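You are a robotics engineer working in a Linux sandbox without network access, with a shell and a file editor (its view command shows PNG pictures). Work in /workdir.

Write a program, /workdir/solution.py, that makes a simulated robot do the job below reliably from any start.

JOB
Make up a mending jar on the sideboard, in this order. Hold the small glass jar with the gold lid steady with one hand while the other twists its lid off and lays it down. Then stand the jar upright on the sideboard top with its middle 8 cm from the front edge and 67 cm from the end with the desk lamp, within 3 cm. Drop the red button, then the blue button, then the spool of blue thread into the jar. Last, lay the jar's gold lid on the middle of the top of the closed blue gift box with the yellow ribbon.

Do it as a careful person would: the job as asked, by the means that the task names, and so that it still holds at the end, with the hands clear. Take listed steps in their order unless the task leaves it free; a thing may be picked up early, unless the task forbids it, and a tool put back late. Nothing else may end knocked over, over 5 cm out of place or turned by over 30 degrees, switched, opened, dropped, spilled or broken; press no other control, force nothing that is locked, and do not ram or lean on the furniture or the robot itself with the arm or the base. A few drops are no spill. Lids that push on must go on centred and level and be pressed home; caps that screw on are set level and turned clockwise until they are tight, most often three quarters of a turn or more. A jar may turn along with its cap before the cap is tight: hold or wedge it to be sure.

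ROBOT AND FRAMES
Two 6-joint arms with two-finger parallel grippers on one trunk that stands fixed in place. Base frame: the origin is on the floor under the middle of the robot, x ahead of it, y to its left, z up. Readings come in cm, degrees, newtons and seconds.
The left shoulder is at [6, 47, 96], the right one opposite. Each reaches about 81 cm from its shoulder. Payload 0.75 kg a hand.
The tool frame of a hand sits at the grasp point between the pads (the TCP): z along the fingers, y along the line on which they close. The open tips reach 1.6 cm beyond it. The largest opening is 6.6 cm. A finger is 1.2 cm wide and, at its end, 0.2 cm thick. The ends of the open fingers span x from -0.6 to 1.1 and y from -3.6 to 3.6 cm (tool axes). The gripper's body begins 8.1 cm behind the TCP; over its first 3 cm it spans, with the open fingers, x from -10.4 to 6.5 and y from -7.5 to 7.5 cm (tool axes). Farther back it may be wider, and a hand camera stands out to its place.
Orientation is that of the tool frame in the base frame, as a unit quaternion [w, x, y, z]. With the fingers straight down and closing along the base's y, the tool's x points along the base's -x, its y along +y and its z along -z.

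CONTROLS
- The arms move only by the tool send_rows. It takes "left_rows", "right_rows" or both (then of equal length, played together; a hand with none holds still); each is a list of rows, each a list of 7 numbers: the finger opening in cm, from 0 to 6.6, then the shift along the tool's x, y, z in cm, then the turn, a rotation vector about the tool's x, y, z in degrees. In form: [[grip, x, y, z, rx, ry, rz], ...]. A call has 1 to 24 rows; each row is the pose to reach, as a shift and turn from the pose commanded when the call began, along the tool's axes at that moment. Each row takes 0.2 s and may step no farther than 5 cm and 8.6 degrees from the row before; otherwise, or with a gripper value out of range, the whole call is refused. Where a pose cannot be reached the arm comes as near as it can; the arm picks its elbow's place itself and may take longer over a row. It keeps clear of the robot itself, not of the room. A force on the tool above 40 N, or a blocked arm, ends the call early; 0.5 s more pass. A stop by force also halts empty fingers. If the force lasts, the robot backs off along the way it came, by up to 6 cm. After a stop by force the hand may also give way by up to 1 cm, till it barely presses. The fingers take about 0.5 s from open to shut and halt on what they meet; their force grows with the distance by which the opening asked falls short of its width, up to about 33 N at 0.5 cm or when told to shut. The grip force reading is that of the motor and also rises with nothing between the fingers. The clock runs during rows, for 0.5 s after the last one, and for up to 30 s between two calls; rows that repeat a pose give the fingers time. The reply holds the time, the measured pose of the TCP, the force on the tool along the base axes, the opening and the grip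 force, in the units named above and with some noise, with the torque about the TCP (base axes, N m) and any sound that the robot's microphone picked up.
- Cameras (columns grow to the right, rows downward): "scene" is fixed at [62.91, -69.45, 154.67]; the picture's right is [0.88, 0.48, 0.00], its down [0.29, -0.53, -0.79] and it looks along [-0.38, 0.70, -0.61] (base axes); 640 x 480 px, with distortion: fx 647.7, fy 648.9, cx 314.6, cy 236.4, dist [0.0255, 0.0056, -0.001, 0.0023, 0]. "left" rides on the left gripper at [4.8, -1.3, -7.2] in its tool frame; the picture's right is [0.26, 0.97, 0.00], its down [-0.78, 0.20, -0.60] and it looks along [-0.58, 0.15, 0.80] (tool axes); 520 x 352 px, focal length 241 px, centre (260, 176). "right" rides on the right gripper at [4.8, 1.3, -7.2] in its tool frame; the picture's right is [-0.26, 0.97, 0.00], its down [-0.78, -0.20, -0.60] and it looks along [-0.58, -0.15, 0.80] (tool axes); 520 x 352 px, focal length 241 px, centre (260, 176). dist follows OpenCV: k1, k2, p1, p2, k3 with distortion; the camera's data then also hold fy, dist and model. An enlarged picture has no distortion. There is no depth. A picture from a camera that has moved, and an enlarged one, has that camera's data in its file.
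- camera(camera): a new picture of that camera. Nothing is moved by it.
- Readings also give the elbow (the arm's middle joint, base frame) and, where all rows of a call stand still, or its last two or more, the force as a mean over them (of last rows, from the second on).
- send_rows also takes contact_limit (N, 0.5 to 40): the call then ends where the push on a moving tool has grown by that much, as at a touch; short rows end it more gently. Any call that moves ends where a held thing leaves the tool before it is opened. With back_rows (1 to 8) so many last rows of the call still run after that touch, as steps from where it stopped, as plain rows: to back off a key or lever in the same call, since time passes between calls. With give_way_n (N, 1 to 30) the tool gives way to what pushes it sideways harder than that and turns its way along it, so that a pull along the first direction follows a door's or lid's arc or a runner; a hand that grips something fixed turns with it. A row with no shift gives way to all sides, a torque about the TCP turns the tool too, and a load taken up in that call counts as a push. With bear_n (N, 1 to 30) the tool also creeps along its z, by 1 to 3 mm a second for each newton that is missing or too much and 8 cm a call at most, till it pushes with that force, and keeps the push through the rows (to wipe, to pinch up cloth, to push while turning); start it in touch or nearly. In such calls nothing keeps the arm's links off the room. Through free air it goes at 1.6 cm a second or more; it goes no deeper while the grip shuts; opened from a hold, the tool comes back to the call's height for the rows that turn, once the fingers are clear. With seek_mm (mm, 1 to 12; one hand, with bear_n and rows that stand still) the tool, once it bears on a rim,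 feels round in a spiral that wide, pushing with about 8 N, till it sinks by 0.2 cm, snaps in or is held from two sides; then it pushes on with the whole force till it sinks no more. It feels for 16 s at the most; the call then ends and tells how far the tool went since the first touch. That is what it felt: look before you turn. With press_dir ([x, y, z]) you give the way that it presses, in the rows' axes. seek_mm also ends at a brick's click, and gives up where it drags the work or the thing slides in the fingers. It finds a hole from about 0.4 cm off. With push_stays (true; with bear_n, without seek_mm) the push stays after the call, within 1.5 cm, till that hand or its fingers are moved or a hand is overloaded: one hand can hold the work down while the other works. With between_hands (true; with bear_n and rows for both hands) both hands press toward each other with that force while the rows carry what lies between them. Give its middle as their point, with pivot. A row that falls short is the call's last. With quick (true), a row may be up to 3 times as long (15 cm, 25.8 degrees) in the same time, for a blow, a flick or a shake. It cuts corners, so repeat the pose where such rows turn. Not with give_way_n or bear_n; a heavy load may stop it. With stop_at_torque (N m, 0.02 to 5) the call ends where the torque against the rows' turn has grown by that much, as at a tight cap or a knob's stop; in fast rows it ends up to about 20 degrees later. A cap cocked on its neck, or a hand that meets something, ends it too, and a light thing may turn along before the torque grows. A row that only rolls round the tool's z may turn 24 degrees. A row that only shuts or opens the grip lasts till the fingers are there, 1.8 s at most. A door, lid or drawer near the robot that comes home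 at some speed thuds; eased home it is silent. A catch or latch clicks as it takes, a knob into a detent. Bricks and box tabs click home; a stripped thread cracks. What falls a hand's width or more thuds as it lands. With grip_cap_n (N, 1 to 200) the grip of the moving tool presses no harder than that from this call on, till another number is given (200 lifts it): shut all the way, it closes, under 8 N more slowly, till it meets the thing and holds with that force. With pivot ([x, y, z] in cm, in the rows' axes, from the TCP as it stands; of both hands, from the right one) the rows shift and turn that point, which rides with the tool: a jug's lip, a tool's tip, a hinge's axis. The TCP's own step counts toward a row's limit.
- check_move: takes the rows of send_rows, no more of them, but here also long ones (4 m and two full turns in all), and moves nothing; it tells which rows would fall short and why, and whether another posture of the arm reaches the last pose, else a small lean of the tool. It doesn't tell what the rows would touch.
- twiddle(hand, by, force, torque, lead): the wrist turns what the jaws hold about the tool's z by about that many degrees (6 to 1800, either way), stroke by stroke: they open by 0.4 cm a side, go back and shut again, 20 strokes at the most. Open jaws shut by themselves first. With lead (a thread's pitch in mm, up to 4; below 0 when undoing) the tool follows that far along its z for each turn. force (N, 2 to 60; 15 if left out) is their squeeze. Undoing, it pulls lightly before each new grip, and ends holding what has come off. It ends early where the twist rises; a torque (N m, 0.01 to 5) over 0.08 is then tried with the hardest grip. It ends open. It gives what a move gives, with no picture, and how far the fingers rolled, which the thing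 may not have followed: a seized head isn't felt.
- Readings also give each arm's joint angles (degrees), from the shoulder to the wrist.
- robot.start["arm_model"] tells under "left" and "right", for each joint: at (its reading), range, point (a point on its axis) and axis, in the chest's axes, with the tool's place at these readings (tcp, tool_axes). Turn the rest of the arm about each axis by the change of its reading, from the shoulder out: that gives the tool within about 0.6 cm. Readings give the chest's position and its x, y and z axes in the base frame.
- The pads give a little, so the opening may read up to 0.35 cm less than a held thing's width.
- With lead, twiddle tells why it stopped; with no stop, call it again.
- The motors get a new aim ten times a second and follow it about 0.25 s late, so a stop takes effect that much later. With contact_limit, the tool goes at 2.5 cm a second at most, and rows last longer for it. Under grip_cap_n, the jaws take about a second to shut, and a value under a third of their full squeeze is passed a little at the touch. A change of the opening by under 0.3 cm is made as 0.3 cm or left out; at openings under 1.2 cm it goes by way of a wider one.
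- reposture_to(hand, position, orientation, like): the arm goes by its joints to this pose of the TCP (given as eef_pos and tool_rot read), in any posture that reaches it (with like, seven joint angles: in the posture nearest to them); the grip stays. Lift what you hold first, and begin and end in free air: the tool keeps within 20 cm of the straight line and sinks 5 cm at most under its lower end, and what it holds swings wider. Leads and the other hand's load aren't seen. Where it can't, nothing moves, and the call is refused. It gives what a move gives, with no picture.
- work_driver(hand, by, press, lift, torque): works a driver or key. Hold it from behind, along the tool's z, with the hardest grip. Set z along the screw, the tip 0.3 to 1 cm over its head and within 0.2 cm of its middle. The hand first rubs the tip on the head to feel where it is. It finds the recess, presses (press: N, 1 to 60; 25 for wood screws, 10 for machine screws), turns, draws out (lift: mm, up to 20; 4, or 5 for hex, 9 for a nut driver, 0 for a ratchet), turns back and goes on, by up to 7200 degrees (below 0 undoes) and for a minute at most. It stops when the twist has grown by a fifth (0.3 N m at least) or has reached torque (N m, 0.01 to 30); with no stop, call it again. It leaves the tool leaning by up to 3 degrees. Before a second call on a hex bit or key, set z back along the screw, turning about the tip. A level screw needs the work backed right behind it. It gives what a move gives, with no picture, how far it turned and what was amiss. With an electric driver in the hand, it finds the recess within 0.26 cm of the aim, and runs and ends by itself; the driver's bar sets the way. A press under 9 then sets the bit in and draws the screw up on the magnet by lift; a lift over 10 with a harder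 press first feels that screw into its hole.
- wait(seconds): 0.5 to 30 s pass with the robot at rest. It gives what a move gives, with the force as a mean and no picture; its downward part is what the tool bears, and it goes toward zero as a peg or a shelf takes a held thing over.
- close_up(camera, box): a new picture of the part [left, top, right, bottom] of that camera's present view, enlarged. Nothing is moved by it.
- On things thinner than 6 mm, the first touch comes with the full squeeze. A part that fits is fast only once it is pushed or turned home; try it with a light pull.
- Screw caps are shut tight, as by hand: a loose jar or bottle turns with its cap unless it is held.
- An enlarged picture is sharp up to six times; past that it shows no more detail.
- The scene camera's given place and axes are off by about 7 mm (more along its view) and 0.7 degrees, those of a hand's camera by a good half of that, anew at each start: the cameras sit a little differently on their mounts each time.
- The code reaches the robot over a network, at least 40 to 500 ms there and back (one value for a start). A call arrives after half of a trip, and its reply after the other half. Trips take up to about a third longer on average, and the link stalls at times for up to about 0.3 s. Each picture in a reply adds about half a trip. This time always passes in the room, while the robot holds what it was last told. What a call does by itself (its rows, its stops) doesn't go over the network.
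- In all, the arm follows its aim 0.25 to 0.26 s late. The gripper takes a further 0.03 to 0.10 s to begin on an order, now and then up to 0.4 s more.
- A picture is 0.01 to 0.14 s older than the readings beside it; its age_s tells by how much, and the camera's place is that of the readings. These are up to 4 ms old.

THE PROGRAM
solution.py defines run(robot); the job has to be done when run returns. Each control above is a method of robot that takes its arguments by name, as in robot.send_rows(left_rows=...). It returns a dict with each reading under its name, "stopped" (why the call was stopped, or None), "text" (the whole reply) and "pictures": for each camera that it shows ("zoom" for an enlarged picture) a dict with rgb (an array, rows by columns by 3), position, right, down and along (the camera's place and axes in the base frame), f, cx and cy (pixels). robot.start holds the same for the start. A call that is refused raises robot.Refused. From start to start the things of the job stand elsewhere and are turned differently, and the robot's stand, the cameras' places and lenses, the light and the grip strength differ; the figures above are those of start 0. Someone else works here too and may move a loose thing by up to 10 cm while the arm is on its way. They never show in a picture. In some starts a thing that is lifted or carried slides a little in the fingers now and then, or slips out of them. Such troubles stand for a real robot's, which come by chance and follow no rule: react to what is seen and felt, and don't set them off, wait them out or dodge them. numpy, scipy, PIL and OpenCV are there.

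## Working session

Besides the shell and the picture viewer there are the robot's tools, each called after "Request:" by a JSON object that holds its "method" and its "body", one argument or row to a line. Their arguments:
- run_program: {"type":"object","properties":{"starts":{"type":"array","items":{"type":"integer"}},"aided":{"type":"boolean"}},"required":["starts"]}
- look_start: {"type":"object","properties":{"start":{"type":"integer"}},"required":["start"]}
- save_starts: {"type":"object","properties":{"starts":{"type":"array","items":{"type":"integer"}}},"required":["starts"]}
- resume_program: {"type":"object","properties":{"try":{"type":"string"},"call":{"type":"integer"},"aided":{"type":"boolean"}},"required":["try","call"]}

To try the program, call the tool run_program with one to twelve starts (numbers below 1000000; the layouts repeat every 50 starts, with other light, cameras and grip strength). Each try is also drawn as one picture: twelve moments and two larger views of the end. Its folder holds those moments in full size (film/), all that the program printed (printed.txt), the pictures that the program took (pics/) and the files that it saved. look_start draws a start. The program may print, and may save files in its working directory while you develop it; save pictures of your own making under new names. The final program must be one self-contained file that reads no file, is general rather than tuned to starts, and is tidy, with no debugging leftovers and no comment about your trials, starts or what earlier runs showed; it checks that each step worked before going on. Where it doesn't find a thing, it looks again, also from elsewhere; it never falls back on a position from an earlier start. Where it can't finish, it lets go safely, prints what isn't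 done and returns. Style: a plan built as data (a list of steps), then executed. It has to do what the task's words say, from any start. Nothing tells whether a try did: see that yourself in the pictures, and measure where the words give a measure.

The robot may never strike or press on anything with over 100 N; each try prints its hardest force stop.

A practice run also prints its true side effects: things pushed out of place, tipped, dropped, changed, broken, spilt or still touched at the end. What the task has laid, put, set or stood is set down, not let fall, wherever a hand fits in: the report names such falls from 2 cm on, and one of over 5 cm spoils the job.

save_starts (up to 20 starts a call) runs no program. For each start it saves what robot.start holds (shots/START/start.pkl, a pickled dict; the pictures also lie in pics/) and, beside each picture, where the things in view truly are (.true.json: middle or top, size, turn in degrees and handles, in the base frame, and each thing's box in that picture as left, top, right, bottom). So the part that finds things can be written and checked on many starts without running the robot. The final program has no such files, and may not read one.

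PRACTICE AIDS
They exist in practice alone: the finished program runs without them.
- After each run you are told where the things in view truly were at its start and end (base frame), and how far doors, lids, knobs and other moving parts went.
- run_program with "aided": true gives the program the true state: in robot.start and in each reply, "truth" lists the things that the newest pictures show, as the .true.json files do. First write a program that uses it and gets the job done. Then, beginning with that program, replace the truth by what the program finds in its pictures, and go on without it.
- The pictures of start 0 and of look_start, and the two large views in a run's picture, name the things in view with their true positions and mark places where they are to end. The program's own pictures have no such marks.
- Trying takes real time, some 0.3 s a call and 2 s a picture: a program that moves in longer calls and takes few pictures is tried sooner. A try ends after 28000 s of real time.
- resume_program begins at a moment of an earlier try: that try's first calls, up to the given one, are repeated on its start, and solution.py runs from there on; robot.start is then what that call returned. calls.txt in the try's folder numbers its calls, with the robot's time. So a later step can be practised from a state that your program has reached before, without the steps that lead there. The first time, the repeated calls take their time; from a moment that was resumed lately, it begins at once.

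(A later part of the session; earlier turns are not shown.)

Request:
{"method": "run_program", "body": {
  "starts": [741,714,738,713,701,705,709,717,722,727,731,735]
}}

```text
start 741: the program ran to its end; ended at 676 s after 361 calls; force stops 0; side effects: none; picture: runs/066_start741/film.png
truly, at the start (base frame, cm): small honey jar middle [50.0, 8.0, 95.5], turned -90.0 degrees; sideboard top top [54.8, -9.0, 80.0], turned -90.0 degrees; coat button middle [60.0, 4.3, 80.2], turned 27.0 degrees; jar small top [50.0, 8.0, 92.7], turned -90.0 degrees; coat button middle [35.7, -5.4, 80.2], turned -150.0 degrees; thread spool middle [49.0, -14.1, 82.1], turned 169.0 degrees; small honey jar lid middle [50.0, 8.0, 98.2], turned -90.0 degrees; gift box lid middle [50.0, 8.0, 89.7], turned -90.0 degrees; gift box middle [50.0, 8.0, 84.8], turned -90.0 degrees; coin middle [41.0, -21.0, 80.1], turned -90.0 degrees; coin middle [39.0, -25.0, 80.1], turned -90.0 degrees; cash box key middle [53.9, -18.1, 83.6], turned to 0.0 degrees (shut 0.0, open 90.0); coin middle [41.0, -29.0, 80.1], turned -90.0 degrees
truly, at the end (base frame, cm): small honey jar middle [43.0, -6.1, 83.2], turned -110.0 degrees; sideboard top top [54.8, -9.0, 80.0], turned -90.0 degrees; jar small top [43.0, -6.1, 80.4], turned -110.0 degrees; coat button middle [42.4, -5.7, 81.1], turned -156.0 degrees; thread spool middle [43.1, -5.7, 83.5], turned 165.0 degrees; small honey jar lid middle [50.2, 8.0, 92.9], turned 112.0 degrees; gift box lid middle [50.2, 7.8, 89.7], turned -90.0 degrees; twenty pence till key middle [46.0, -45.8, 93.4], slid to -0.0 (shut 0.0, open 0.4); fifty pence till key middle [46.0, -51.4, 93.4], slid to -0.0 (shut 0.0, open 0.4); coin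 middle [39.0, -33.0, 80.1], turned -90.0 degrees; coin middle [39.0, -25.0, 80.1], turned -90.0 degrees; coin middle [41.0, -29.0, 80.1], turned -90.0 degrees; coin middle [41.0, -21.0, 80.1], turned -90.0 degrees; one pound fifty till key middle [46.0, -57.0, 93.4], slid to -0.0 (shut 0.0, open 0.4)
truly, parts that move: cash box key turns from 0 (shut) to 90 (open) degrees: 0 at the start, 0 to 0 on the way, 0 at the end; twenty pence till key slides from 0 (shut) to 4 (open) mm: -0 at the start, -0 to -0 on the way, -0 at the end; fifty pence till key slides from 0 (shut) to 4 (open) mm: -0 at the start, -0 to -0 on the way, -0 at the end; one pound fifty till key slides from 0 (shut) to 4 (open) mm: -0 at the start, -0 to -0 on the way, -0 at the end; cash box lid turns from 0 (shut) to 105 (open) degrees: -0 at the start, -0 to -0 on the way, -0 at the end; top sideboard drawer slides from 0 (shut) to 308 (open) mm: 0 at the start, 0 to 0 on the way, 0 at the end; desk lamp switch slides from 0 (shut) to 2 (open) mm: -0 at the start, -0 to -0 on the way, -0 at the end
drop the red button into the jar: no hand can get at the red button
drop the red button into the jar: no hand can get at the red button

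start 714: the program ran to its end; ended at 664 s after 325 calls; force stops 1, the hardest at 40 N; side effects: stock gift box was pushed out of place; stock gift box lid was pushed out of place; picture: runs/066_start714/film.png
truly, at the start (base frame, cm): small honey jar middle [45.0, 13.0, 95.5], turned -90.0 degrees; sideboard top top [49.8, -4.0, 80.0], turned -90.0 degrees; coat button middle [55.0, 8.8, 80.2], turned -142.0 degrees; jar small top [45.0, 13.0, 92.7], turned -90.0 degrees; coat button middle [31.7, -14.2, 80.2], turned 97.0 degrees; thread spool middle [36.0, -8.1, 82.1], turned 66.0 degrees; small honey jar lid middle [45.0, 13.0, 98.2], turned -90.0 degrees; gift box lid middle [45.0, 13.0, 89.7], turned -90.0 degrees; fifty pence till key middle [41.0, -46.4, 93.4], slid to -0.0 (shut 0.0, open 0.4); one pound fifty till key middle [41.0, -52.0, 93.4], slid to -0.0 (shut 0.0, open 0.4); twenty pence till key middle [41.0, -40.8, 93.4], slid to -0.0 (shut 0.0, open 0.4); clear till key middle [41.0, -57.6, 93.4], slid to -0.0 (shut 0.0, open 0.4); cash till key middle [41.0, -63.2, 93.4], slid to -0.0 (shut 0.0, open 0.4); shop till middle [48.0, -52.0, 90.2], turned -90.0 degrees; till drawer middle [42.6, -52.0, 83.2], slid to 0.0 (shut 0.0, open 15.0); gift box middle [45.0, 13.0, 84.8], turned -90.0 degrees
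truly, at the end (base frame, cm): small honey jar middle [37.0, -1.2, 83.2], turned -58.0 degrees; sideboard top top [49.8, -4.0, 80.0], turned -90.0 degrees; coat button middle [56.4, 15.7, 80.2], turned -138.0 degrees; jar small top [37.0, -1.2, 80.4], turned -58.0 degrees; coat button middle [31.7, -14.2, 80.2], turned 97.0 degrees; thread spool middle [36.0, -8.1, 82.1], turned 66.0 degrees; small honey jar lid middle [42.7, -25.1, 80.8], turned 171.0 degrees; gift box lid middle [40.2, 10.6, 89.7], turned -80.0 degrees; twenty pence till key middle [41.0, -40.8, 93.4], slid to -0.0 (shut 0.0, open 0.4); fifty pence till key middle [41.0, -46.4, 93.4], slid to -0.0 (shut 0.0, open 0.4); one pound fifty till key middle [41.0, -52.0, 93.4], slid to -0.0 (shut 0.0, open 0.4); coin middle [34.0, -28.0, 80.1], turned -90.0 degrees; coin middle [36.0, -24.0, 80.1], turned -90.0 degrees; coin middle [34.0, -20.0, 80.1], turned -90.0 degrees; coin middle [36.0, -16.0, 80.1], turned -90.0 degrees; gift box middle [40.3, 10.6, 84.8], turned -80.0 degrees
truly, parts that move: fifty pence till key slides from 0 (shut) to 4 (open) mm: -0 at the start, -0 to -0 on the way, -0 at the end; one pound fifty till key slides from 0 (shut) to 4 (open) mm: -0 at the start, -0 to -0 on the way, -0 at the end; twenty pence till key slides from 0 (shut) to 4 (open) mm: -0 at the start, -0 to -0 on the way, -0 at the end; clear till key slides from 0 (shut) to 4 (open) mm: -0 at the start, -0 to -0 on the way, -0 at the end; cash till key slides from 0 (shut) to 4 (open) mm: -0 at the start, -0 to -0 on the way, -0 at the end; till drawer slides from 0 (shut) to 150 (open) mm: 0 at the start, 0 to 0 on the way, 0 at the end; desk lamp switch slides from 0 (shut) to 2 (open) mm: -0 at the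 start, -0 to -0 on the way, -0 at the end; cash box key turns from 0 (shut) to 90 (open) degrees: 0 at the start, 0 to 0 on the way, 0 at the end
drop the red button into the jar: the fingers have missed the red button
drop the red button into the jar: the red button is not where it was
drop the red button into the jar: no hand can get at the red button
drop the red button into the jar: no hand can get at the red button
drop the red button into the jar: the left hand cannot reach where it has to go
drop the red button into the jar: the left hand was stopped on its way
drop the red button into the jar: the left hand cannot reach where it has to go
drop the red button into the jar: the left hand cannot reach where it has to go
drop the red button into the jar: the left hand has fallen short
Not done: drop the red button into the jar; drop the blue button into the jar; drop the spool into the jar; push the gift box back, if it had to make way; lay the lid on the gift box; draw the hands clear

start 738: the program ran to its end; ended at 618 s after 400 calls; force stops 0; side effects: none; picture: runs/066_start738/film.png
truly, at the start (base frame, cm): small honey jar middle [45.0, 18.0, 95.5], turned -90.0 degrees; sideboard top top [49.8, 1.0, 80.0], turned -90.0 degrees; coat button middle [55.9, 11.6, 80.2], turned 38.0 degrees; jar small top [45.0, 18.0, 92.7], turned -90.0 degrees; coat button middle [34.0, -4.4, 80.2], turned 164.0 degrees; thread spool middle [30.0, 0.6, 82.1], turned 165.0 degrees; small honey jar lid middle [45.0, 18.0, 98.2], turned -90.0 degrees; gift box lid middle [45.0, 18.0, 89.7], turned -90.0 degrees; one pound fifty till key middle [41.0, -47.0, 93.4], slid to -0.0 (shut 0.0, open 0.4); clear till key middle [41.0, -52.6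, 93.4], slid to -0.0 (shut 0.0, open 0.4); fifty pence till key middle [41.0, -41.4, 93.4], slid to -0.0 (shut 0.0, open 0.4); cash till key middle [41.0, -58.2, 93.4], slid to -0.0 (shut 0.0, open 0.4); twenty pence till key middle [41.0, -35.8, 93.4], slid to -0.0 (shut 0.0, open 0.4); shop till middle [48.0, -47.0, 90.2], turned -90.0 degrees; till drawer middle [42.6, -47.0, 83.2], slid to 0.0 (shut 0.0, open 15.0); gift box middle [45.0, 18.0, 84.8], turned -90.0 degrees
truly, at the end (base frame, cm): small honey jar middle [37.1, 3.7, 83.2], turned -67.0 degrees; sideboard top top [49.8, 1.0, 80.0], turned -90.0 degrees; coat button middle [37.2, 4.1, 80.6], turned 69.0 degrees; jar small top [37.1, 3.7, 80.4], turned -67.0 degrees; coat button middle [37.4, 4.5, 81.1], turned 174.0 degrees; thread spool middle [37.3, 4.2, 83.5], turned 153.0 degrees; small honey jar lid middle [45.1, 17.9, 92.9], turned 106.0 degrees; gift box lid middle [45.1, 17.9, 89.7], turned -90.0 degrees; twenty pence till key middle [41.0, -35.8, 93.4], slid to -0.0 (shut 0.0, open 0.4); fifty pence till key middle [41.0, -41.4, 93.4], slid to -0.0 (shut 0.0, open 0.4); one pound fifty till key middle [41.0, -47.0, 93.4], slid to -0.0 (shut 0.0, open 0.4); clear till key middle [41.0, -52.6, 93.4], slid to -0.0 (shut 0.0, open 0.4); coin middle [34.0, -23.0, 80.1], turned -90.0 degrees; coin middle [36.0, -19.0, 80.1], turned -90.0 degrees; coin middle [34.0, -15.0, 80.1], turned -90.0 degrees; till drawer middle [42.6, -47.0, 83.2], slid to 0.0 (shut 0.0, open 15.0)
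truly, parts that move: one pound fifty till key slides from 0 (shut) to 4 (open) mm: -0 at the start, -0 to -0 on the way, -0 at the end; clear till key slides from 0 (shut) to 4 (open) mm: -0 at the start, -0 to -0 on the way, -0 at the end; fifty pence till key slides from 0 (shut) to 4 (open) mm: -0 at the start, -0 to -0 on the way, -0 at the end; cash till key slides from 0 (shut) to 4 (open) mm: -0 at the start, -0 to -0 on the way, -0 at the end; twenty pence till key slides from 0 (shut) to 4 (open) mm: -0 at the start, -0 to -0 on the way, -0 at the end; till drawer slides from 0 (shut) to 150 (open) mm: 0 at the start, 0 to 0 on the way, 0 at the end; desk lamp switch slides from 0 (shut) to 2 (open) mm: -0 at the start, -0 to -0 on the way, -0 at the end; cash box key turns from 0 (shut) to 90 (open) degrees: 0 at the start, 0 to 0 on the way, 0 at the end
drop the blue button into the jar: the blue button has been moved

start 713: the program ran to its end; ended at 427 s after 273 calls; force stops 0; side effects: none; picture: runs/066_start713/film.png
truly, at the start (base frame, cm): small honey jar middle [40.0, 8.0, 95.5], turned -90.0 degrees; sideboard top top [44.8, -9.0, 80.0], turned -90.0 degrees; coat button middle [51.2, 3.9, 80.2], turned -180.0 degrees; jar small top [40.0, 8.0, 92.7], turned -90.0 degrees; coat button middle [36.1, -13.2, 80.2], turned 41.0 degrees; thread spool middle [26.0, -13.6, 82.1], turned 66.0 degrees; small honey jar lid middle [40.0, 8.0, 98.2], turned -90.0 degrees; gift box lid middle [40.0, 8.0, 89.7], turned -90.0 degrees; twenty pence till key middle [36.0, -45.8, 93.4], slid to -0.0 (shut 0.0, open 0.4); fifty pence till key middle [36.0, -51.4, 93.4], slid to -0.0 (shut 0.0, open 0.4); one pound fifty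 till key middle [36.0, -57.0, 93.4], slid to -0.0 (shut 0.0, open 0.4); clear till key middle [36.0, -62.6, 93.4], slid to -0.0 (shut 0.0, open 0.4); cash till key middle [36.0, -68.2, 93.4], slid to -0.0 (shut 0.0, open 0.4); shop till middle [43.0, -57.0, 90.2], turned -90.0 degrees; till drawer middle [37.6, -57.0, 83.2], slid to 0.0 (shut 0.0, open 15.0); gift box middle [40.0, 8.0, 84.8], turned -90.0 degrees
truly, at the end (base frame, cm): small honey jar middle [31.9, -6.2, 83.2], turned -101.0 degrees; sideboard top top [44.8, -9.0, 80.0], turned -90.0 degrees; coat button middle [31.9, -6.0, 80.6], turned -159.0 degrees; jar small top [31.9, -6.2, 80.4], turned -101.0 degrees; coat button middle [30.9, -6.2, 81.1], turned 15.0 degrees; thread spool middle [31.6, -6.4, 83.5], turned 65.0 degrees; small honey jar lid middle [40.2, 8.2, 92.9], turned 90.0 degrees; gift box lid middle [40.0, 8.1, 89.7], turned -90.0 degrees; twenty pence till key middle [36.0, -45.8, 93.4], slid to -0.0 (shut 0.0, open 0.4); fifty pence till key middle [36.0, -51.4, 93.4], slid to -0.0 (shut 0.0, open 0.4); coin middle [29.0, -33.0, 80.1], turned -90.0 degrees; coin middle [29.0, -25.0, 80.1], turned -90.0 degrees; coin middle [31.0, -29.0, 80.1], turned -90.0 degrees; coin middle [31.0, -21.0, 80.1], turned -90.0 degrees; desk lamp middle [44.8, 49.4, 102.8], turned -92.0 degrees; cash box key middle [43.9, -18.1, 83.6], turned to 0.0 degrees (shut 0.0, open 90.0)
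truly, parts that move: twenty pence till key slides from 0 (shut) to 4 (open) mm: -0 at the start, -0 to -0 on the way, -0 at the end; fifty pence till key slides from 0 (shut) to 4 (open) mm: -0 at the start, -0 to -0 on the way, -0 at the end; one pound fifty till key slides from 0 (shut) to 4 (open) mm: -0 at the start, -0 to -0 on the way, -0 at the end; clear till key slides from 0 (shut) to 4 (open) mm: -0 at the start, -0 to -0 on the way, -0 at the end; cash till key slides from 0 (shut) to 4 (open) mm: -0 at the start, -0 to -0 on the way, -0 at the end; till drawer slides from 0 (shut) to 150 (open) mm: 0 at the start, 0 to 0 on the way, 0 at the end; cash box key turns from 0 (shut) to 90 (open) degrees: 0 at the start, 0 to 0 on the way, 0 at the end; desk lamp switch slides from 0 (shut) to 2 (open) mm: -0 at the start, -0 to -0 on the way, -0 at the end

start 701: the program ran to its end; ended at 524 s after 320 calls; force stops 0; side effects: none; picture: runs/066_start701/film.png
truly, at the start (base frame, cm): small honey jar middle [45.0, 13.0, 95.5], turned -90.0 degrees; sideboard top top [49.8, -4.0, 80.0], turned -90.0 degrees; coat button middle [30.5, 1.2, 80.2], turned 31.0 degrees; jar small top [45.0, 13.0, 92.7], turned -90.0 degrees; coat button middle [45.9, 0.6, 80.2], turned -23.0 degrees; thread spool middle [42.6, -16.1, 82.1], turned 51.0 degrees; small honey jar lid middle [45.0, 13.0, 98.2], turned -90.0 degrees; gift box lid middle [45.0, 13.0, 89.7], turned -90.0 degrees; fifty pence till key middle [41.0, -46.4, 93.4], slid to -0.0 (shut 0.0, open 0.4); one pound fifty till key middle [41.0, -52.0, 93.4], slid to -0.0 (shut 0.0, open 0.4); twenty pence till key middle [41.0, -40.8, 93.4], slid to -0.0 (shut 0.0,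 open 0.4); clear till key middle [41.0, -57.6, 93.4], slid to -0.0 (shut 0.0, open 0.4); shop till middle [48.0, -52.0, 90.2], turned -90.0 degrees; till drawer middle [42.6, -52.0, 83.2], slid to 0.0 (shut 0.0, open 15.0); gift box middle [45.0, 13.0, 84.8], turned -90.0 degrees; coin middle [34.0, -28.0, 80.1], turned -90.0 degrees
truly, at the end (base frame, cm): small honey jar middle [37.2, -1.4, 83.2], turned -60.0 degrees; sideboard top top [49.8, -4.0, 80.0], turned -90.0 degrees; coat button middle [37.2, -1.5, 80.6], turned 30.0 degrees; jar small top [37.2, -1.4, 80.4], turned -60.0 degrees; coat button middle [37.3, -1.2, 81.1], turned -123.0 degrees; thread spool middle [37.4, -1.6, 83.5], turned 71.0 degrees; small honey jar lid middle [45.0, 12.8, 92.9], turned 170.0 degrees; gift box lid middle [45.1, 12.9, 89.7], turned -90.0 degrees; twenty pence till key middle [41.0, -40.8, 93.4], slid to -0.0 (shut 0.0, open 0.4); fifty pence till key middle [41.0, -46.4, 93.4], slid to -0.0 (shut 0.0, open 0.4); one pound fifty till key middle [41.0, -52.0, 93.4], slid to -0.0 (shut 0.0, open 0.4); coin middle [34.0, -28.0, 80.1], turned -90.0 degrees; coin middle [36.0, -24.0, 80.1], turned -90.0 degrees; coin middle [34.0, -20.0, 80.1], turned -90.0 degrees; coin middle [36.0, -16.0, 80.1], turned -90.0 degrees
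truly, parts that move: fifty pence till key slides from 0 (shut) to 4 (open) mm: -0 at the start, -0 to -0 on the way, -0 at the end; one pound fifty till key slides from 0 (shut) to 4 (open) mm: -0 at the start, -0 to -0 on the way, -0 at the end; twenty pence till key slides from 0 (shut) to 4 (open) mm: -0 at the start, -0 to -0 on the way, -0 at the end; clear till key slides from 0 (shut) to 4 (open) mm: -0 at the start, -0 to -0 on the way, -0 at the end; till drawer slides from 0 (shut) to 150 (open) mm: 0 at the start, 0 to 0 on the way, 0 at the end; desk lamp switch slides from 0 (shut) to 2 (open) mm: -0 at the start, -0 to -0 on the way, -0 at the end; cash box key turns from 0 (shut) to 90 (open) degrees: 0 at the start, 0 to 0 on the way, 0 at the end; cash box lid turns from 0 (shut) to 105 (open) degrees: -0 at the start, -0 to -0 on the way, -0 at the end

start 705: the program ran to its end; ended at 481 s after 292 calls; force stops 0; side effects: none; picture: runs/066_start705/film.png
truly, at the start (base frame, cm): small honey jar middle [45.0, 3.0, 95.5], turned -90.0 degrees; sideboard top top [49.8, -14.0, 80.0], turned -90.0 degrees; coat button middle [46.5, -10.9, 80.2], turned 71.0 degrees; jar small top [45.0, 3.0, 92.7], turned -90.0 degrees; coat button middle [30.8, -15.4, 80.2], turned 48.0 degrees; thread spool middle [44.2, -20.3, 82.1], turned 78.0 degrees; small honey jar lid middle [45.0, 3.0, 98.2], turned -90.0 degrees; gift box lid middle [45.0, 3.0, 89.7], turned -90.0 degrees; desk lamp middle [50.1, 44.0, 102.8], turned -90.0 degrees; coin middle [36.0, -26.0, 80.1], turned -90.0 degrees; gift box middle [45.0, 3.0, 84.8], turned -90.0 degrees; cash box key middle [48.9, -23.1, 83.6], turned to 0.0 degrees (shut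 0.0, open 90.0); coin middle [34.0, -30.0, 80.1], turned -90.0 degrees; coin middle [36.0, -34.0, 80.1], turned -90.0 degrees; cash box lid middle [57.7, -23.0, 87.6], turned to -0.0 degrees (shut 0.0, open 105.0); desk lamp switch middle [57.3, 39.3, 82.2], slid to -0.0 (shut 0.0, open 0.2)
truly, at the end (base frame, cm): small honey jar middle [36.7, -11.2, 83.2], turned -120.0 degrees; sideboard top top [49.8, -14.0, 80.0], turned -90.0 degrees; coat button middle [36.9, -11.3, 80.6], turned 62.0 degrees; jar small top [36.7, -11.2, 80.4], turned -120.0 degrees; coat button middle [36.5, -11.3, 81.1], turned 48.0 degrees; thread spool middle [36.2, -11.3, 83.5], turned 147.0 degrees; small honey jar lid middle [45.3, 3.5, 92.9], turned 49.0 degrees; gift box lid middle [45.0, 3.0, 89.7], turned -90.0 degrees; twenty pence till key middle [41.0, -50.8, 93.4], slid to -0.0 (shut 0.0, open 0.4); coin middle [34.0, -30.0, 80.1], turned -90.0 degrees; coin middle [34.0, -38.0, 80.1], turned -90.0 degrees; coin middle [36.0, -34.0, 80.1], turned -90.0 degrees; coin middle [36.0, -26.0, 80.1], turned -90.0 degrees
truly, parts that move: cash box key turns from 0 (shut) to 90 (open) degrees: 0 at the start, 0 to 0 on the way, 0 at the end; cash box lid turns from 0 (shut) to 105 (open) degrees: -0 at the start, -0 to -0 on the way, -0 at the end; desk lamp switch slides from 0 (shut) to 2 (open) mm: -0 at the start, -0 to -0 on the way, -0 at the end; fifty pence till key slides from 0 (shut) to 4 (open) mm: -0 at the start, -0 to -0 on the way, -0 at the end; one pound fifty till key slides from 0 (shut) to 4 (open) mm: -0 at the start, -0 to -0 on the way, -0 at the end; twenty pence till key slides from 0 (shut) to 4 (open) mm: -0 at the start, -0 to -0 on the way, -0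 at the end; top sideboard drawer slides from 0 (shut) to 308 (open) mm: 0 at the start, 0 to 0 on the way, 0 at the end

start 709: the program ran to its end; ended at 371 s after 196 calls; force stops 0; side effects: none; picture: runs/066_start709/film.png
truly, at the start (base frame, cm): small honey jar middle [40.0, 18.0, 95.5], turned -90.0 degrees; sideboard top top [44.8, 1.0, 80.0], turned -90.0 degrees; coat button middle [52.1, 8.9, 80.2], turned -44.0 degrees; jar small top [40.0, 18.0, 92.7], turned -90.0 degrees; coat button middle [36.5, -14.4, 80.2], turned 42.0 degrees; thread spool middle [40.3, -6.8, 82.1], turned -127.0 degrees; small honey jar lid middle [40.0, 18.0, 98.2], turned -90.0 degrees; gift box lid middle [40.0, 18.0, 89.7], turned -90.0 degrees; one pound fifty till key middle [36.0, -47.0, 93.4], slid to -0.0 (shut 0.0, open 0.4); fifty pence till key middle [36.0, -41.4, 93.4], slid to -0.0 (shut 0.0, open 0.4); clear till key middle [36.0, -52.6, 93.4], slid to -0.0 (shut 0.0, open 0.4); twenty pence till key middle [36.0, -35.8, 93.4], slid to -0.0 (shut 0.0, open 0.4); cash till key middle [36.0, -58.2, 93.4], slid to -0.0 (shut 0.0, open 0.4); shop till middle [43.0, -47.0, 90.2], turned -90.0 degrees; till drawer middle [37.6, -47.0, 83.2], slid to 0.0 (shut 0.0, open 15.0); gift box middle [40.0, 18.0, 84.8], turned -90.0 degrees
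truly, at the end (base frame, cm): small honey jar middle [32.0, 4.2, 83.2], turned -102.0 degrees; sideboard top top [44.8, 1.0, 80.0], turned -90.0 degrees; coat button middle [32.1, 4.3, 80.6], turned -54.0 degrees; jar small top [32.0, 4.2, 80.4], turned -102.0 degrees; coat button middle [39.3, -23.9, 80.2], turned 38.0 degrees; thread spool middle [40.3, -6.8, 82.1], turned -127.0 degrees; small honey jar lid middle [34.8, -7.0, 80.8], turned 170.0 degrees; gift box lid middle [40.0, 18.0, 89.7], turned -90.0 degrees; twenty pence till key middle [36.0, -35.8, 93.4], slid to -0.0 (shut 0.0, open 0.4); fifty pence till key middle [36.0, -41.4, 93.4], slid to -0.0 (shut 0.0, open 0.4); one pound fifty till key middle [36.0, -47.0, 93.4], slid to -0.0 (shut 0.0, open 0.4); clear till key middle [36.0, -52.6, 93.4], slid to -0.0 (shut 0.0, open 0.4); coin middle [29.0, -23.0, 80.1], turned -90.0 degrees; cash till key middle [36.0, -58.2, 93.4], slid to -0.0 (shut 0.0, open 0.4); coin middle [31.0, -19.0, 80.1], turned -90.0 degrees; coin middle [29.0, -15.0, 80.1], turned -90.0 degrees
truly, parts that move: one pound fifty till key slides from 0 (shut) to 4 (open) mm: -0 at the start, -0 to -0 on the way, -0 at the end; fifty pence till key slides from 0 (shut) to 4 (open) mm: -0 at the start, -0 to -0 on the way, -0 at the end; clear till key slides from 0 (shut) to 4 (open) mm: -0 at the start, -0 to -0 on the way, -0 at the end; twenty pence till key slides from 0 (shut) to 4 (open) mm: -0 at the start, -0 to -0 on the way, -0 at the end; cash till key slides from 0 (shut) to 4 (open) mm: -0 at the start, -0 to -0 on the way, -0 at the end; till drawer slides from 0 (shut) to 150 (open) mm: 0 at the start, 0 to 0 on the way, 0 at the end; desk lamp switch slides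 from 0 (shut) to 2 (open) mm: -0 at the start, -0 to -0 on the way, -0 at the end; cash box lid turns from 0 (shut) to 105 (open) degrees: -0 at the start, -0 to -0 on the way, -0 at the end
drop the blue button into the jar: the blue button is not where it was
drop the blue button into the jar: no hand can get at the blue button
drop the blue button into the jar: no hand can get at the blue button
drop the blue button into the jar: no hand can get at the blue button
drop the blue button into the jar: no hand can get at the blue button
drop the blue button into the jar: no hand can get at the blue button
drop the blue button into the jar: no hand can get at the blue button
drop the blue button into the jar: no hand can get at the blue button
drop the blue button into the jar: no hand can get at the blue button
Not done: drop the blue button into the jar; drop the spool into the jar; push the gift box back, if it had to make way; lay the lid on the gift box; draw the hands clear

start 717: the program ran to its end; ended at 444 s after 293 calls; force stops 0; side effects: none; picture: runs/066_start717/film.png
truly, at the start (base frame, cm): small honey jar middle [50.0, 13.0, 95.5], turned -90.0 degrees; sideboard top top [54.8, -4.0, 80.0], turned -90.0 degrees; coat button middle [45.6, -11.3, 80.2], turned -71.0 degrees; jar small top [50.0, 13.0, 92.7], turned -90.0 degrees; coat button middle [35.5, -1.4, 80.2], turned 54.0 degrees; thread spool middle [37.5, -13.6, 82.1], turned -26.0 degrees; small honey jar lid middle [50.0, 13.0, 98.2], turned -90.0 degrees; gift box lid middle [50.0, 13.0, 89.7], turned -90.0 degrees; fifty pence till key middle [46.0, -46.4, 93.4], slid to -0.0 (shut 0.0, open 0.4); one pound fifty till key middle [46.0, -52.0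, 93.4], slid to -0.0 (shut 0.0, open 0.4); twenty pence till key middle [46.0, -40.8, 93.4], slid to -0.0 (shut 0.0, open 0.4); clear till key middle [46.0, -57.6, 93.4], slid to -0.0 (shut 0.0, open 0.4); cash till key middle [46.0, -63.2, 93.4], slid to -0.0 (shut 0.0, open 0.4); shop till middle [53.0, -52.0, 90.2], turned -90.0 degrees; till drawer middle [47.6, -52.0, 83.2], slid to 0.0 (shut 0.0, open 15.0); gift box middle [50.0, 13.0, 84.8], turned -90.0 degrees
truly, at the end (base frame, cm): small honey jar middle [42.0, -2.2, 83.2], turned -71.0 degrees; sideboard top top [54.8, -4.0, 80.0], turned -90.0 degrees; coat button middle [42.1, -2.0, 80.6], turned -60.0 degrees; jar small top [42.0, -2.2, 80.4], turned -71.0 degrees; coat button middle [41.8, -2.4, 81.1], turned 49.0 degrees; thread spool middle [41.6, -2.5, 83.5], turned -36.0 degrees; small honey jar lid middle [50.2, 12.4, 92.9], turned 48.0 degrees; gift box lid middle [50.1, 12.9, 89.7], turned -90.0 degrees; twenty pence till key middle [46.0, -40.8, 93.4], slid to -0.0 (shut 0.0, open 0.4); fifty pence till key middle [46.0, -46.4, 93.4], slid to -0.0 (shut 0.0, open 0.4); one pound fifty till key middle [46.0, -52.0, 93.4], slid to -0.0 (shut 0.0, open 0.4); coin middle [39.0, -28.0, 80.1], turned -90.0 degrees; coin middle [39.0, -20.0, 80.1], turned -90.0 degrees; coin middle [41.0, -24.0, 80.1], turned -90.0 degrees
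truly, parts that move: fifty pence till key slides from 0 (shut) to 4 (open) mm: -0 at the start, -0 to -0 on the way, -0 at the end; one pound fifty till key slides from 0 (shut) to 4 (open) mm: -0 at the start, -0 to -0 on the way, -0 at the end; twenty pence till key slides from 0 (shut) to 4 (open) mm: -0 at the start, -0 to -0 on the way, -0 at the end; clear till key slides from 0 (shut) to 4 (open) mm: -0 at the start, -0 to -0 on the way, -0 at the end; cash till key slides from 0 (shut) to 4 (open) mm: -0 at the start, -0 to -0 on the way, -0 at the end; till drawer slides from 0 (shut) to 150 (open) mm: 0 at the start, 0 to 0 on the way, 0 at the end; desk lamp switch slides from 0 (shut) to 2 (open) mm: -0 at the start, -0 to -0 on the way, -0 at the end; cash box key turns from 0 (shut) to 90 (open) degrees: 0 at the start, 0 to 0 on the way, 0 at the end

start 722: the program ran to its end; ended at 420 s after 300 calls; force stops 0; side effects: none; picture: runs/066_start722/film.png
truly, at the start (base frame, cm): small honey jar middle [40.0, 18.0, 95.5], turned -90.0 degrees; sideboard top top [44.8, 1.0, 80.0], turned -90.0 degrees; coat button middle [52.0, 9.6, 80.2], turned -116.0 degrees; jar small top [40.0, 18.0, 92.7], turned -90.0 degrees; coat button middle [35.3, -5.8, 80.2], turned -117.0 degrees; thread spool middle [26.4, -9.3, 82.1], turned -169.0 degrees; small honey jar lid middle [40.0, 18.0, 98.2], turned -90.0 degrees; gift box lid middle [40.0, 18.0, 89.7], turned -90.0 degrees; one pound fifty till key middle [36.0, -47.0, 93.4], slid to -0.0 (shut 0.0, open 0.4); clear till key middle [36.0, -52.6, 93.4], slid to -0.0 (shut 0.0, open 0.4); fifty pence till key middle [36.0, -41.4, 93.4], slid to -0.0 (shut 0.0, open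 0.4); cash till key middle [36.0, -58.2, 93.4], slid to -0.0 (shut 0.0, open 0.4); twenty pence till key middle [36.0, -35.8, 93.4], slid to -0.0 (shut 0.0, open 0.4); shop till middle [43.0, -47.0, 90.2], turned -90.0 degrees; till drawer middle [37.6, -47.0, 83.2], slid to 0.0 (shut 0.0, open 15.0); gift box middle [40.0, 18.0, 84.8], turned -90.0 degrees
truly, at the end (base frame, cm): small honey jar middle [32.2, 3.4, 83.2], turned -99.0 degrees; sideboard top top [44.8, 1.0, 80.0], turned -90.0 degrees; coat button middle [32.2, 3.4, 80.6], turned -146.0 degrees; jar small top [32.2, 3.4, 80.4], turned -99.0 degrees; coat button middle [32.6, 3.6, 81.1], turned -99.0 degrees; thread spool middle [32.3, 2.9, 83.5], turned -151.0 degrees; small honey jar lid middle [40.3, 17.6, 92.9], turned 168.0 degrees; gift box lid middle [40.0, 18.0, 89.7], turned -90.0 degrees; twenty pence till key middle [36.0, -35.8, 93.4], slid to -0.0 (shut 0.0, open 0.4); fifty pence till key middle [36.0, -41.4, 93.4], slid to -0.0 (shut 0.0, open 0.4); one pound fifty till key middle [36.0, -47.0, 93.4], slid to -0.0 (shut 0.0, open 0.4); clear till key middle [36.0, -52.6, 93.4], slid to -0.0 (shut 0.0, open 0.4); coin middle [29.0, -23.0, 80.1], turned -90.0 degrees; cash till key middle [36.0, -58.2, 93.4], slid to -0.0 (shut 0.0, open 0.4); coin middle [31.0, -19.0, 80.1], turned -90.0 degrees; coin middle [29.0, -15.0, 80.1], turned -90.0 degrees
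truly, parts that move: one pound fifty till key slides from 0 (shut) to 4 (open) mm: -0 at the start, -0 to -0 on the way, -0 at the end; clear till key slides from 0 (shut) to 4 (open) mm: -0 at the start, -0 to -0 on the way, -0 at the end; fifty pence till key slides from 0 (shut) to 4 (open) mm: -0 at the start, -0 to -0 on the way, -0 at the end; cash till key slides from 0 (shut) to 4 (open) mm: -0 at the start, -0 to -0 on the way, -0 at the end; twenty pence till key slides from 0 (shut) to 4 (open) mm: -0 at the start, -0 to -0 on the way, -0 at the end; till drawer slides from 0 (shut) to 150 (open) mm: 0 at the start, 0 to 0 on the way, 0 at the end; cash box key turns from 0 (shut) to 90 (open) degrees: 0 at the start, 0 to 0 on the way, 0 at the end; cash box lid turns from 0 (shut) to 105 (open) degrees: -0 at the start, -0 to -0 on the way, -0 at the end

start 727: the program ran to its end; ended at 475 s after 315 calls; force stops 0; side effects: none; picture: runs/066_start727/film.png
truly, at the start (base frame, cm): small honey jar middle [50.0, 18.0, 95.5], turned -90.0 degrees; coat button middle [39.8, 13.8, 80.2], turned -150.0 degrees; jar small top [50.0, 18.0, 92.7], turned -90.0 degrees; coat button middle [42.3, -14.0, 80.2], turned 12.0 degrees; thread spool middle [36.8, -9.1, 82.1], turned 13.0 degrees; small honey jar lid middle [50.0, 18.0, 98.2], turned -90.0 degrees; gift box lid middle [50.0, 18.0, 89.7], turned -90.0 degrees; one pound fifty till key middle [46.0, -47.0, 93.4], slid to -0.0 (shut 0.0, open 0.4); fifty pence till key middle [46.0, -41.4, 93.4], slid to -0.0 (shut 0.0, open 0.4); clear till key middle [46.0, -52.6, 93.4], slid to -0.0 (shut 0.0, open 0.4); cash till key middle [46.0, -58.2, 93.4], slid to -0.0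 (shut 0.0, open 0.4); shop till middle [53.0, -47.0, 90.2], turned -90.0 degrees; till drawer middle [47.6, -47.0, 83.2], slid to 0.0 (shut 0.0, open 15.0); gift box middle [50.0, 18.0, 84.8], turned -90.0 degrees; coin middle [39.0, -23.0, 80.1], turned -90.0 degrees
truly, at the end (base frame, cm): small honey jar middle [42.3, 4.0, 83.2], turned -50.0 degrees; sideboard top top [54.8, 1.0, 80.0], turned -90.0 degrees; coat button middle [42.4, 4.1, 80.6], turned 170.0 degrees; jar small top [42.3, 4.0, 80.4], turned -50.0 degrees; coat button middle [42.7, 3.9, 81.1], turned 24.0 degrees; thread spool middle [42.1, 3.9, 83.5], turned 24.0 degrees; small honey jar lid middle [50.1, 17.9, 92.9], turned 80.0 degrees; gift box lid middle [50.0, 17.9, 89.7], turned -90.0 degrees; fifty pence till key middle [46.0, -41.4, 93.4], slid to -0.0 (shut 0.0, open 0.4); one pound fifty till key middle [46.0, -47.0, 93.4], slid to -0.0 (shut 0.0, open 0.4); clear till key middle [46.0, -52.6, 93.4], slid to -0.0 (shut 0.0, open 0.4); coin middle [39.0, -23.0, 80.1], turned -90.0 degrees; coin middle [41.0, -19.0, 80.1], turned -90.0 degrees; coin middle [39.0, -15.0, 80.1], turned -90.0 degrees
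truly, parts that move: one pound fifty till key slides from 0 (shut) to 4 (open) mm: -0 at the start, -0 to -0 on the way, -0 at the end; fifty pence till key slides from 0 (shut) to 4 (open) mm: -0 at the start, -0 to -0 on the way, -0 at the end; clear till key slides from 0 (shut) to 4 (open) mm: -0 at the start, -0 to -0 on the way, -0 at the end; cash till key slides from 0 (shut) to 4 (open) mm: -0 at the start, -0 to -0 on the way, -0 at the end; till drawer slides from 0 (shut) to 150 (open) mm: 0 at the start, 0 to 0 on the way, 0 at the end; desk lamp switch slides from 0 (shut) to 2 (open) mm: -0 at the start, -0 to -0 on the way, -0 at the end; twenty pence till key slides from 0 (shut) to 4 (open) mm: -0 at the start, -0 to -0 on the way, -0 at the end; cash box key turns from 0 (shut) to 90 (open) degrees: 0 at the start, 0 to 0 on the way, 0 at the end

start 731: the program ran to its end; ended at 411 s after 243 calls; force stops 0; side effects: none; picture: runs/066_start731/film.png
truly, at the start (base frame, cm): small honey jar middle [40.0, 8.0, 95.5], turned -90.0 degrees; sideboard top top [44.8, -9.0, 80.0], turned -90.0 degrees; coat button middle [37.4, -18.3, 80.2], turned -121.0 degrees; jar small top [40.0, 8.0, 92.7], turned -90.0 degrees; coat button middle [41.1, -1.7, 80.2], turned -5.0 degrees; thread spool middle [31.8, -15.2, 82.1], turned -11.0 degrees; small honey jar lid middle [40.0, 8.0, 98.2], turned -90.0 degrees; gift box lid middle [40.0, 8.0, 89.7], turned -90.0 degrees; gift box middle [40.0, 8.0, 84.8], turned -90.0 degrees; cash box key middle [43.9, -18.1, 83.6], turned to 0.0 degrees (shut 0.0, open 90.0); coin middle [31.0, -21.0, 80.1], turned -90.0 degrees; cash box lid middle [52.8, -18.0, 87.6], turned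 to -0.0 degrees (shut 0.0, open 105.0); coin middle [29.0, -25.0, 80.1], turned -90.0 degrees; coin middle [31.0, -29.0, 80.1], turned -90.0 degrees; coin middle [29.0, -33.0, 80.1], turned -90.0 degrees; twenty pence till key middle [36.0, -45.8, 93.4], slid to -0.0 (shut 0.0, open 0.4)
truly, at the end (base frame, cm): small honey jar middle [32.1, -6.3, 83.2], turned -102.0 degrees; sideboard top top [44.8, -9.0, 80.0], turned -90.0 degrees; coat button middle [32.1, -6.3, 80.6], turned -91.0 degrees; jar small top [32.1, -6.3, 80.4], turned -102.0 degrees; thread spool middle [31.9, -6.6, 83.5], turned -1.0 degrees; small honey jar lid middle [40.2, 8.1, 92.9], turned -121.0 degrees; gift box lid middle [40.0, 8.1, 89.7], turned -90.0 degrees; twenty pence till key middle [36.0, -45.8, 93.4], slid to -0.0 (shut 0.0, open 0.4); fifty pence till key middle [36.0, -51.4, 93.4], slid to -0.0 (shut 0.0, open 0.4); coin middle [29.0, -33.0, 80.1], turned -90.0 degrees; coin middle [29.0, -25.0, 80.1], turned -90.0 degrees; coin middle [31.0, -29.0, 80.1], turned -90.0 degrees; coin middle [31.0, -21.0, 80.1], turned -90.0 degrees; cash box key middle [43.9, -18.1, 83.6], turned to 0.0 degrees (shut 0.0, open 90.0); desk lamp middle [45.1, 49.0, 102.8], turned -90.0 degrees; till drawer middle [37.6, -57.0, 83.2], slid to 0.0 (shut 0.0, open 15.0)
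truly, parts that move: cash box key turns from 0 (shut) to 90 (open) degrees: 0 at the start, 0 to 0 on the way, 0 at the end; cash box lid turns from 0 (shut) to 105 (open) degrees: -0 at the start, -0 to -0 on the way, -0 at the end; twenty pence till key slides from 0 (shut) to 4 (open) mm: -0 at the start, -0 to -0 on the way, -0 at the end; fifty pence till key slides from 0 (shut) to 4 (open) mm: -0 at the start, -0 to -0 on the way, -0 at the end; one pound fifty till key slides from 0 (shut) to 4 (open) mm: -0 at the start, -0 to -0 on the way, -0 at the end; clear till key slides from 0 (shut) to 4 (open) mm: -0 at the start, -0 to -0 on the way, -0 at the end; desk lamp switch slides from 0 (shut) to 2 (open) mm: -0 at the start, -0 to -0 on the way, -0 at the end; till drawer slides from 0 (shut) to 150 (open) mm: 0 at the start, 0 to 0 on the way, 0 at the end

start 735: the program ran to its end; ended at 468 s after 346 calls; force stops 0; side effects: none; picture: runs/066_start735/film.png
truly, at the start (base frame, cm): small honey jar middle [40.0, 18.0, 95.5], turned -90.0 degrees; sideboard top top [44.8, 1.0, 80.0], turned -90.0 degrees; coat button middle [40.4, 6.8, 80.2], turned 179.0 degrees; jar small top [40.0, 18.0, 92.7], turned -90.0 degrees; coat button middle [37.2, -9.6, 80.2], turned -124.0 degrees; thread spool middle [25.5, -6.4, 82.1], turned 97.0 degrees; small honey jar lid middle [40.0, 18.0, 98.2], turned -90.0 degrees; gift box lid middle [40.0, 18.0, 89.7], turned -90.0 degrees; one pound fifty till key middle [36.0, -47.0, 93.4], slid to -0.0 (shut 0.0, open 0.4); fifty pence till key middle [36.0, -41.4, 93.4], slid to -0.0 (shut 0.0, open 0.4); clear till key middle [36.0, -52.6, 93.4], slid to -0.0 (shut 0.0, open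 0.4); twenty pence till key middle [36.0, -35.8, 93.4], slid to -0.0 (shut 0.0, open 0.4); cash till key middle [36.0, -58.2, 93.4], slid to -0.0 (shut 0.0, open 0.4); shop till middle [43.0, -47.0, 90.2], turned -90.0 degrees; till drawer middle [37.6, -47.0, 83.2], slid to 0.0 (shut 0.0, open 15.0); gift box middle [40.0, 18.0, 84.8], turned -90.0 degrees
truly, at the end (base frame, cm): small honey jar middle [31.9, 4.1, 83.2], turned -120.0 degrees; sideboard top top [44.8, 1.0, 80.0], turned -90.0 degrees; jar small top [31.9, 4.1, 80.4], turned -120.0 degrees; coat button middle [31.9, 4.7, 81.1], turned -113.0 degrees; thread spool middle [32.1, 4.0, 83.5], turned 108.0 degrees; small honey jar lid middle [40.3, 17.7, 92.9], turned 29.0 degrees; gift box lid middle [40.0, 18.0, 89.7], turned -90.0 degrees; twenty pence till key middle [36.0, -35.8, 93.4], slid to -0.0 (shut 0.0, open 0.4); fifty pence till key middle [36.0, -41.4, 93.4], slid to -0.0 (shut 0.0, open 0.4); one pound fifty till key middle [36.0, -47.0, 93.4], slid to -0.0 (shut 0.0, open 0.4); clear till key middle [36.0, -52.6, 93.4], slid to -0.0 (shut 0.0, open 0.4); coin middle [29.0, -23.0, 80.1], turned -90.0 degrees; cash till key middle [36.0, -58.2, 93.4], slid to -0.0 (shut 0.0, open 0.4); coin middle [31.0, -19.0, 80.1], turned -90.0 degrees; till drawer middle [37.6, -47.0, 83.2], slid to 0.0 (shut 0.0, open 15.0); coin middle [29.0, -15.0, 80.1], turned -90.0 degrees
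truly, parts that move: one pound fifty till key slides from 0 (shut) to 4 (open) mm: -0 at the start, -0 to -0 on the way, -0 at the end; fifty pence till key slides from 0 (shut) to 4 (open) mm: -0 at the start, -0 to -0 on the way, -0 at the end; clear till key slides from 0 (shut) to 4 (open) mm: -0 at the start, -0 to -0 on the way, -0 at the end; twenty pence till key slides from 0 (shut) to 4 (open) mm: -0 at the start, -0 to -0 on the way, -0 at the end; cash till key slides from 0 (shut) to 4 (open) mm: -0 at the start, -0 to -0 on the way, -0 at the end; till drawer slides from 0 (shut) to 150 (open) mm: 0 at the start, 0 to 0 on the way, 0 at the end; cash box key turns from 0 (shut) to 90 (open) degrees: 0 at the start, 0 to 0 on the way, 0 at the end; cash box lid turns from 0 (shut) to 105 (open) degrees: -0 at the start, -0 to -0 on the way, -0 at the end
```

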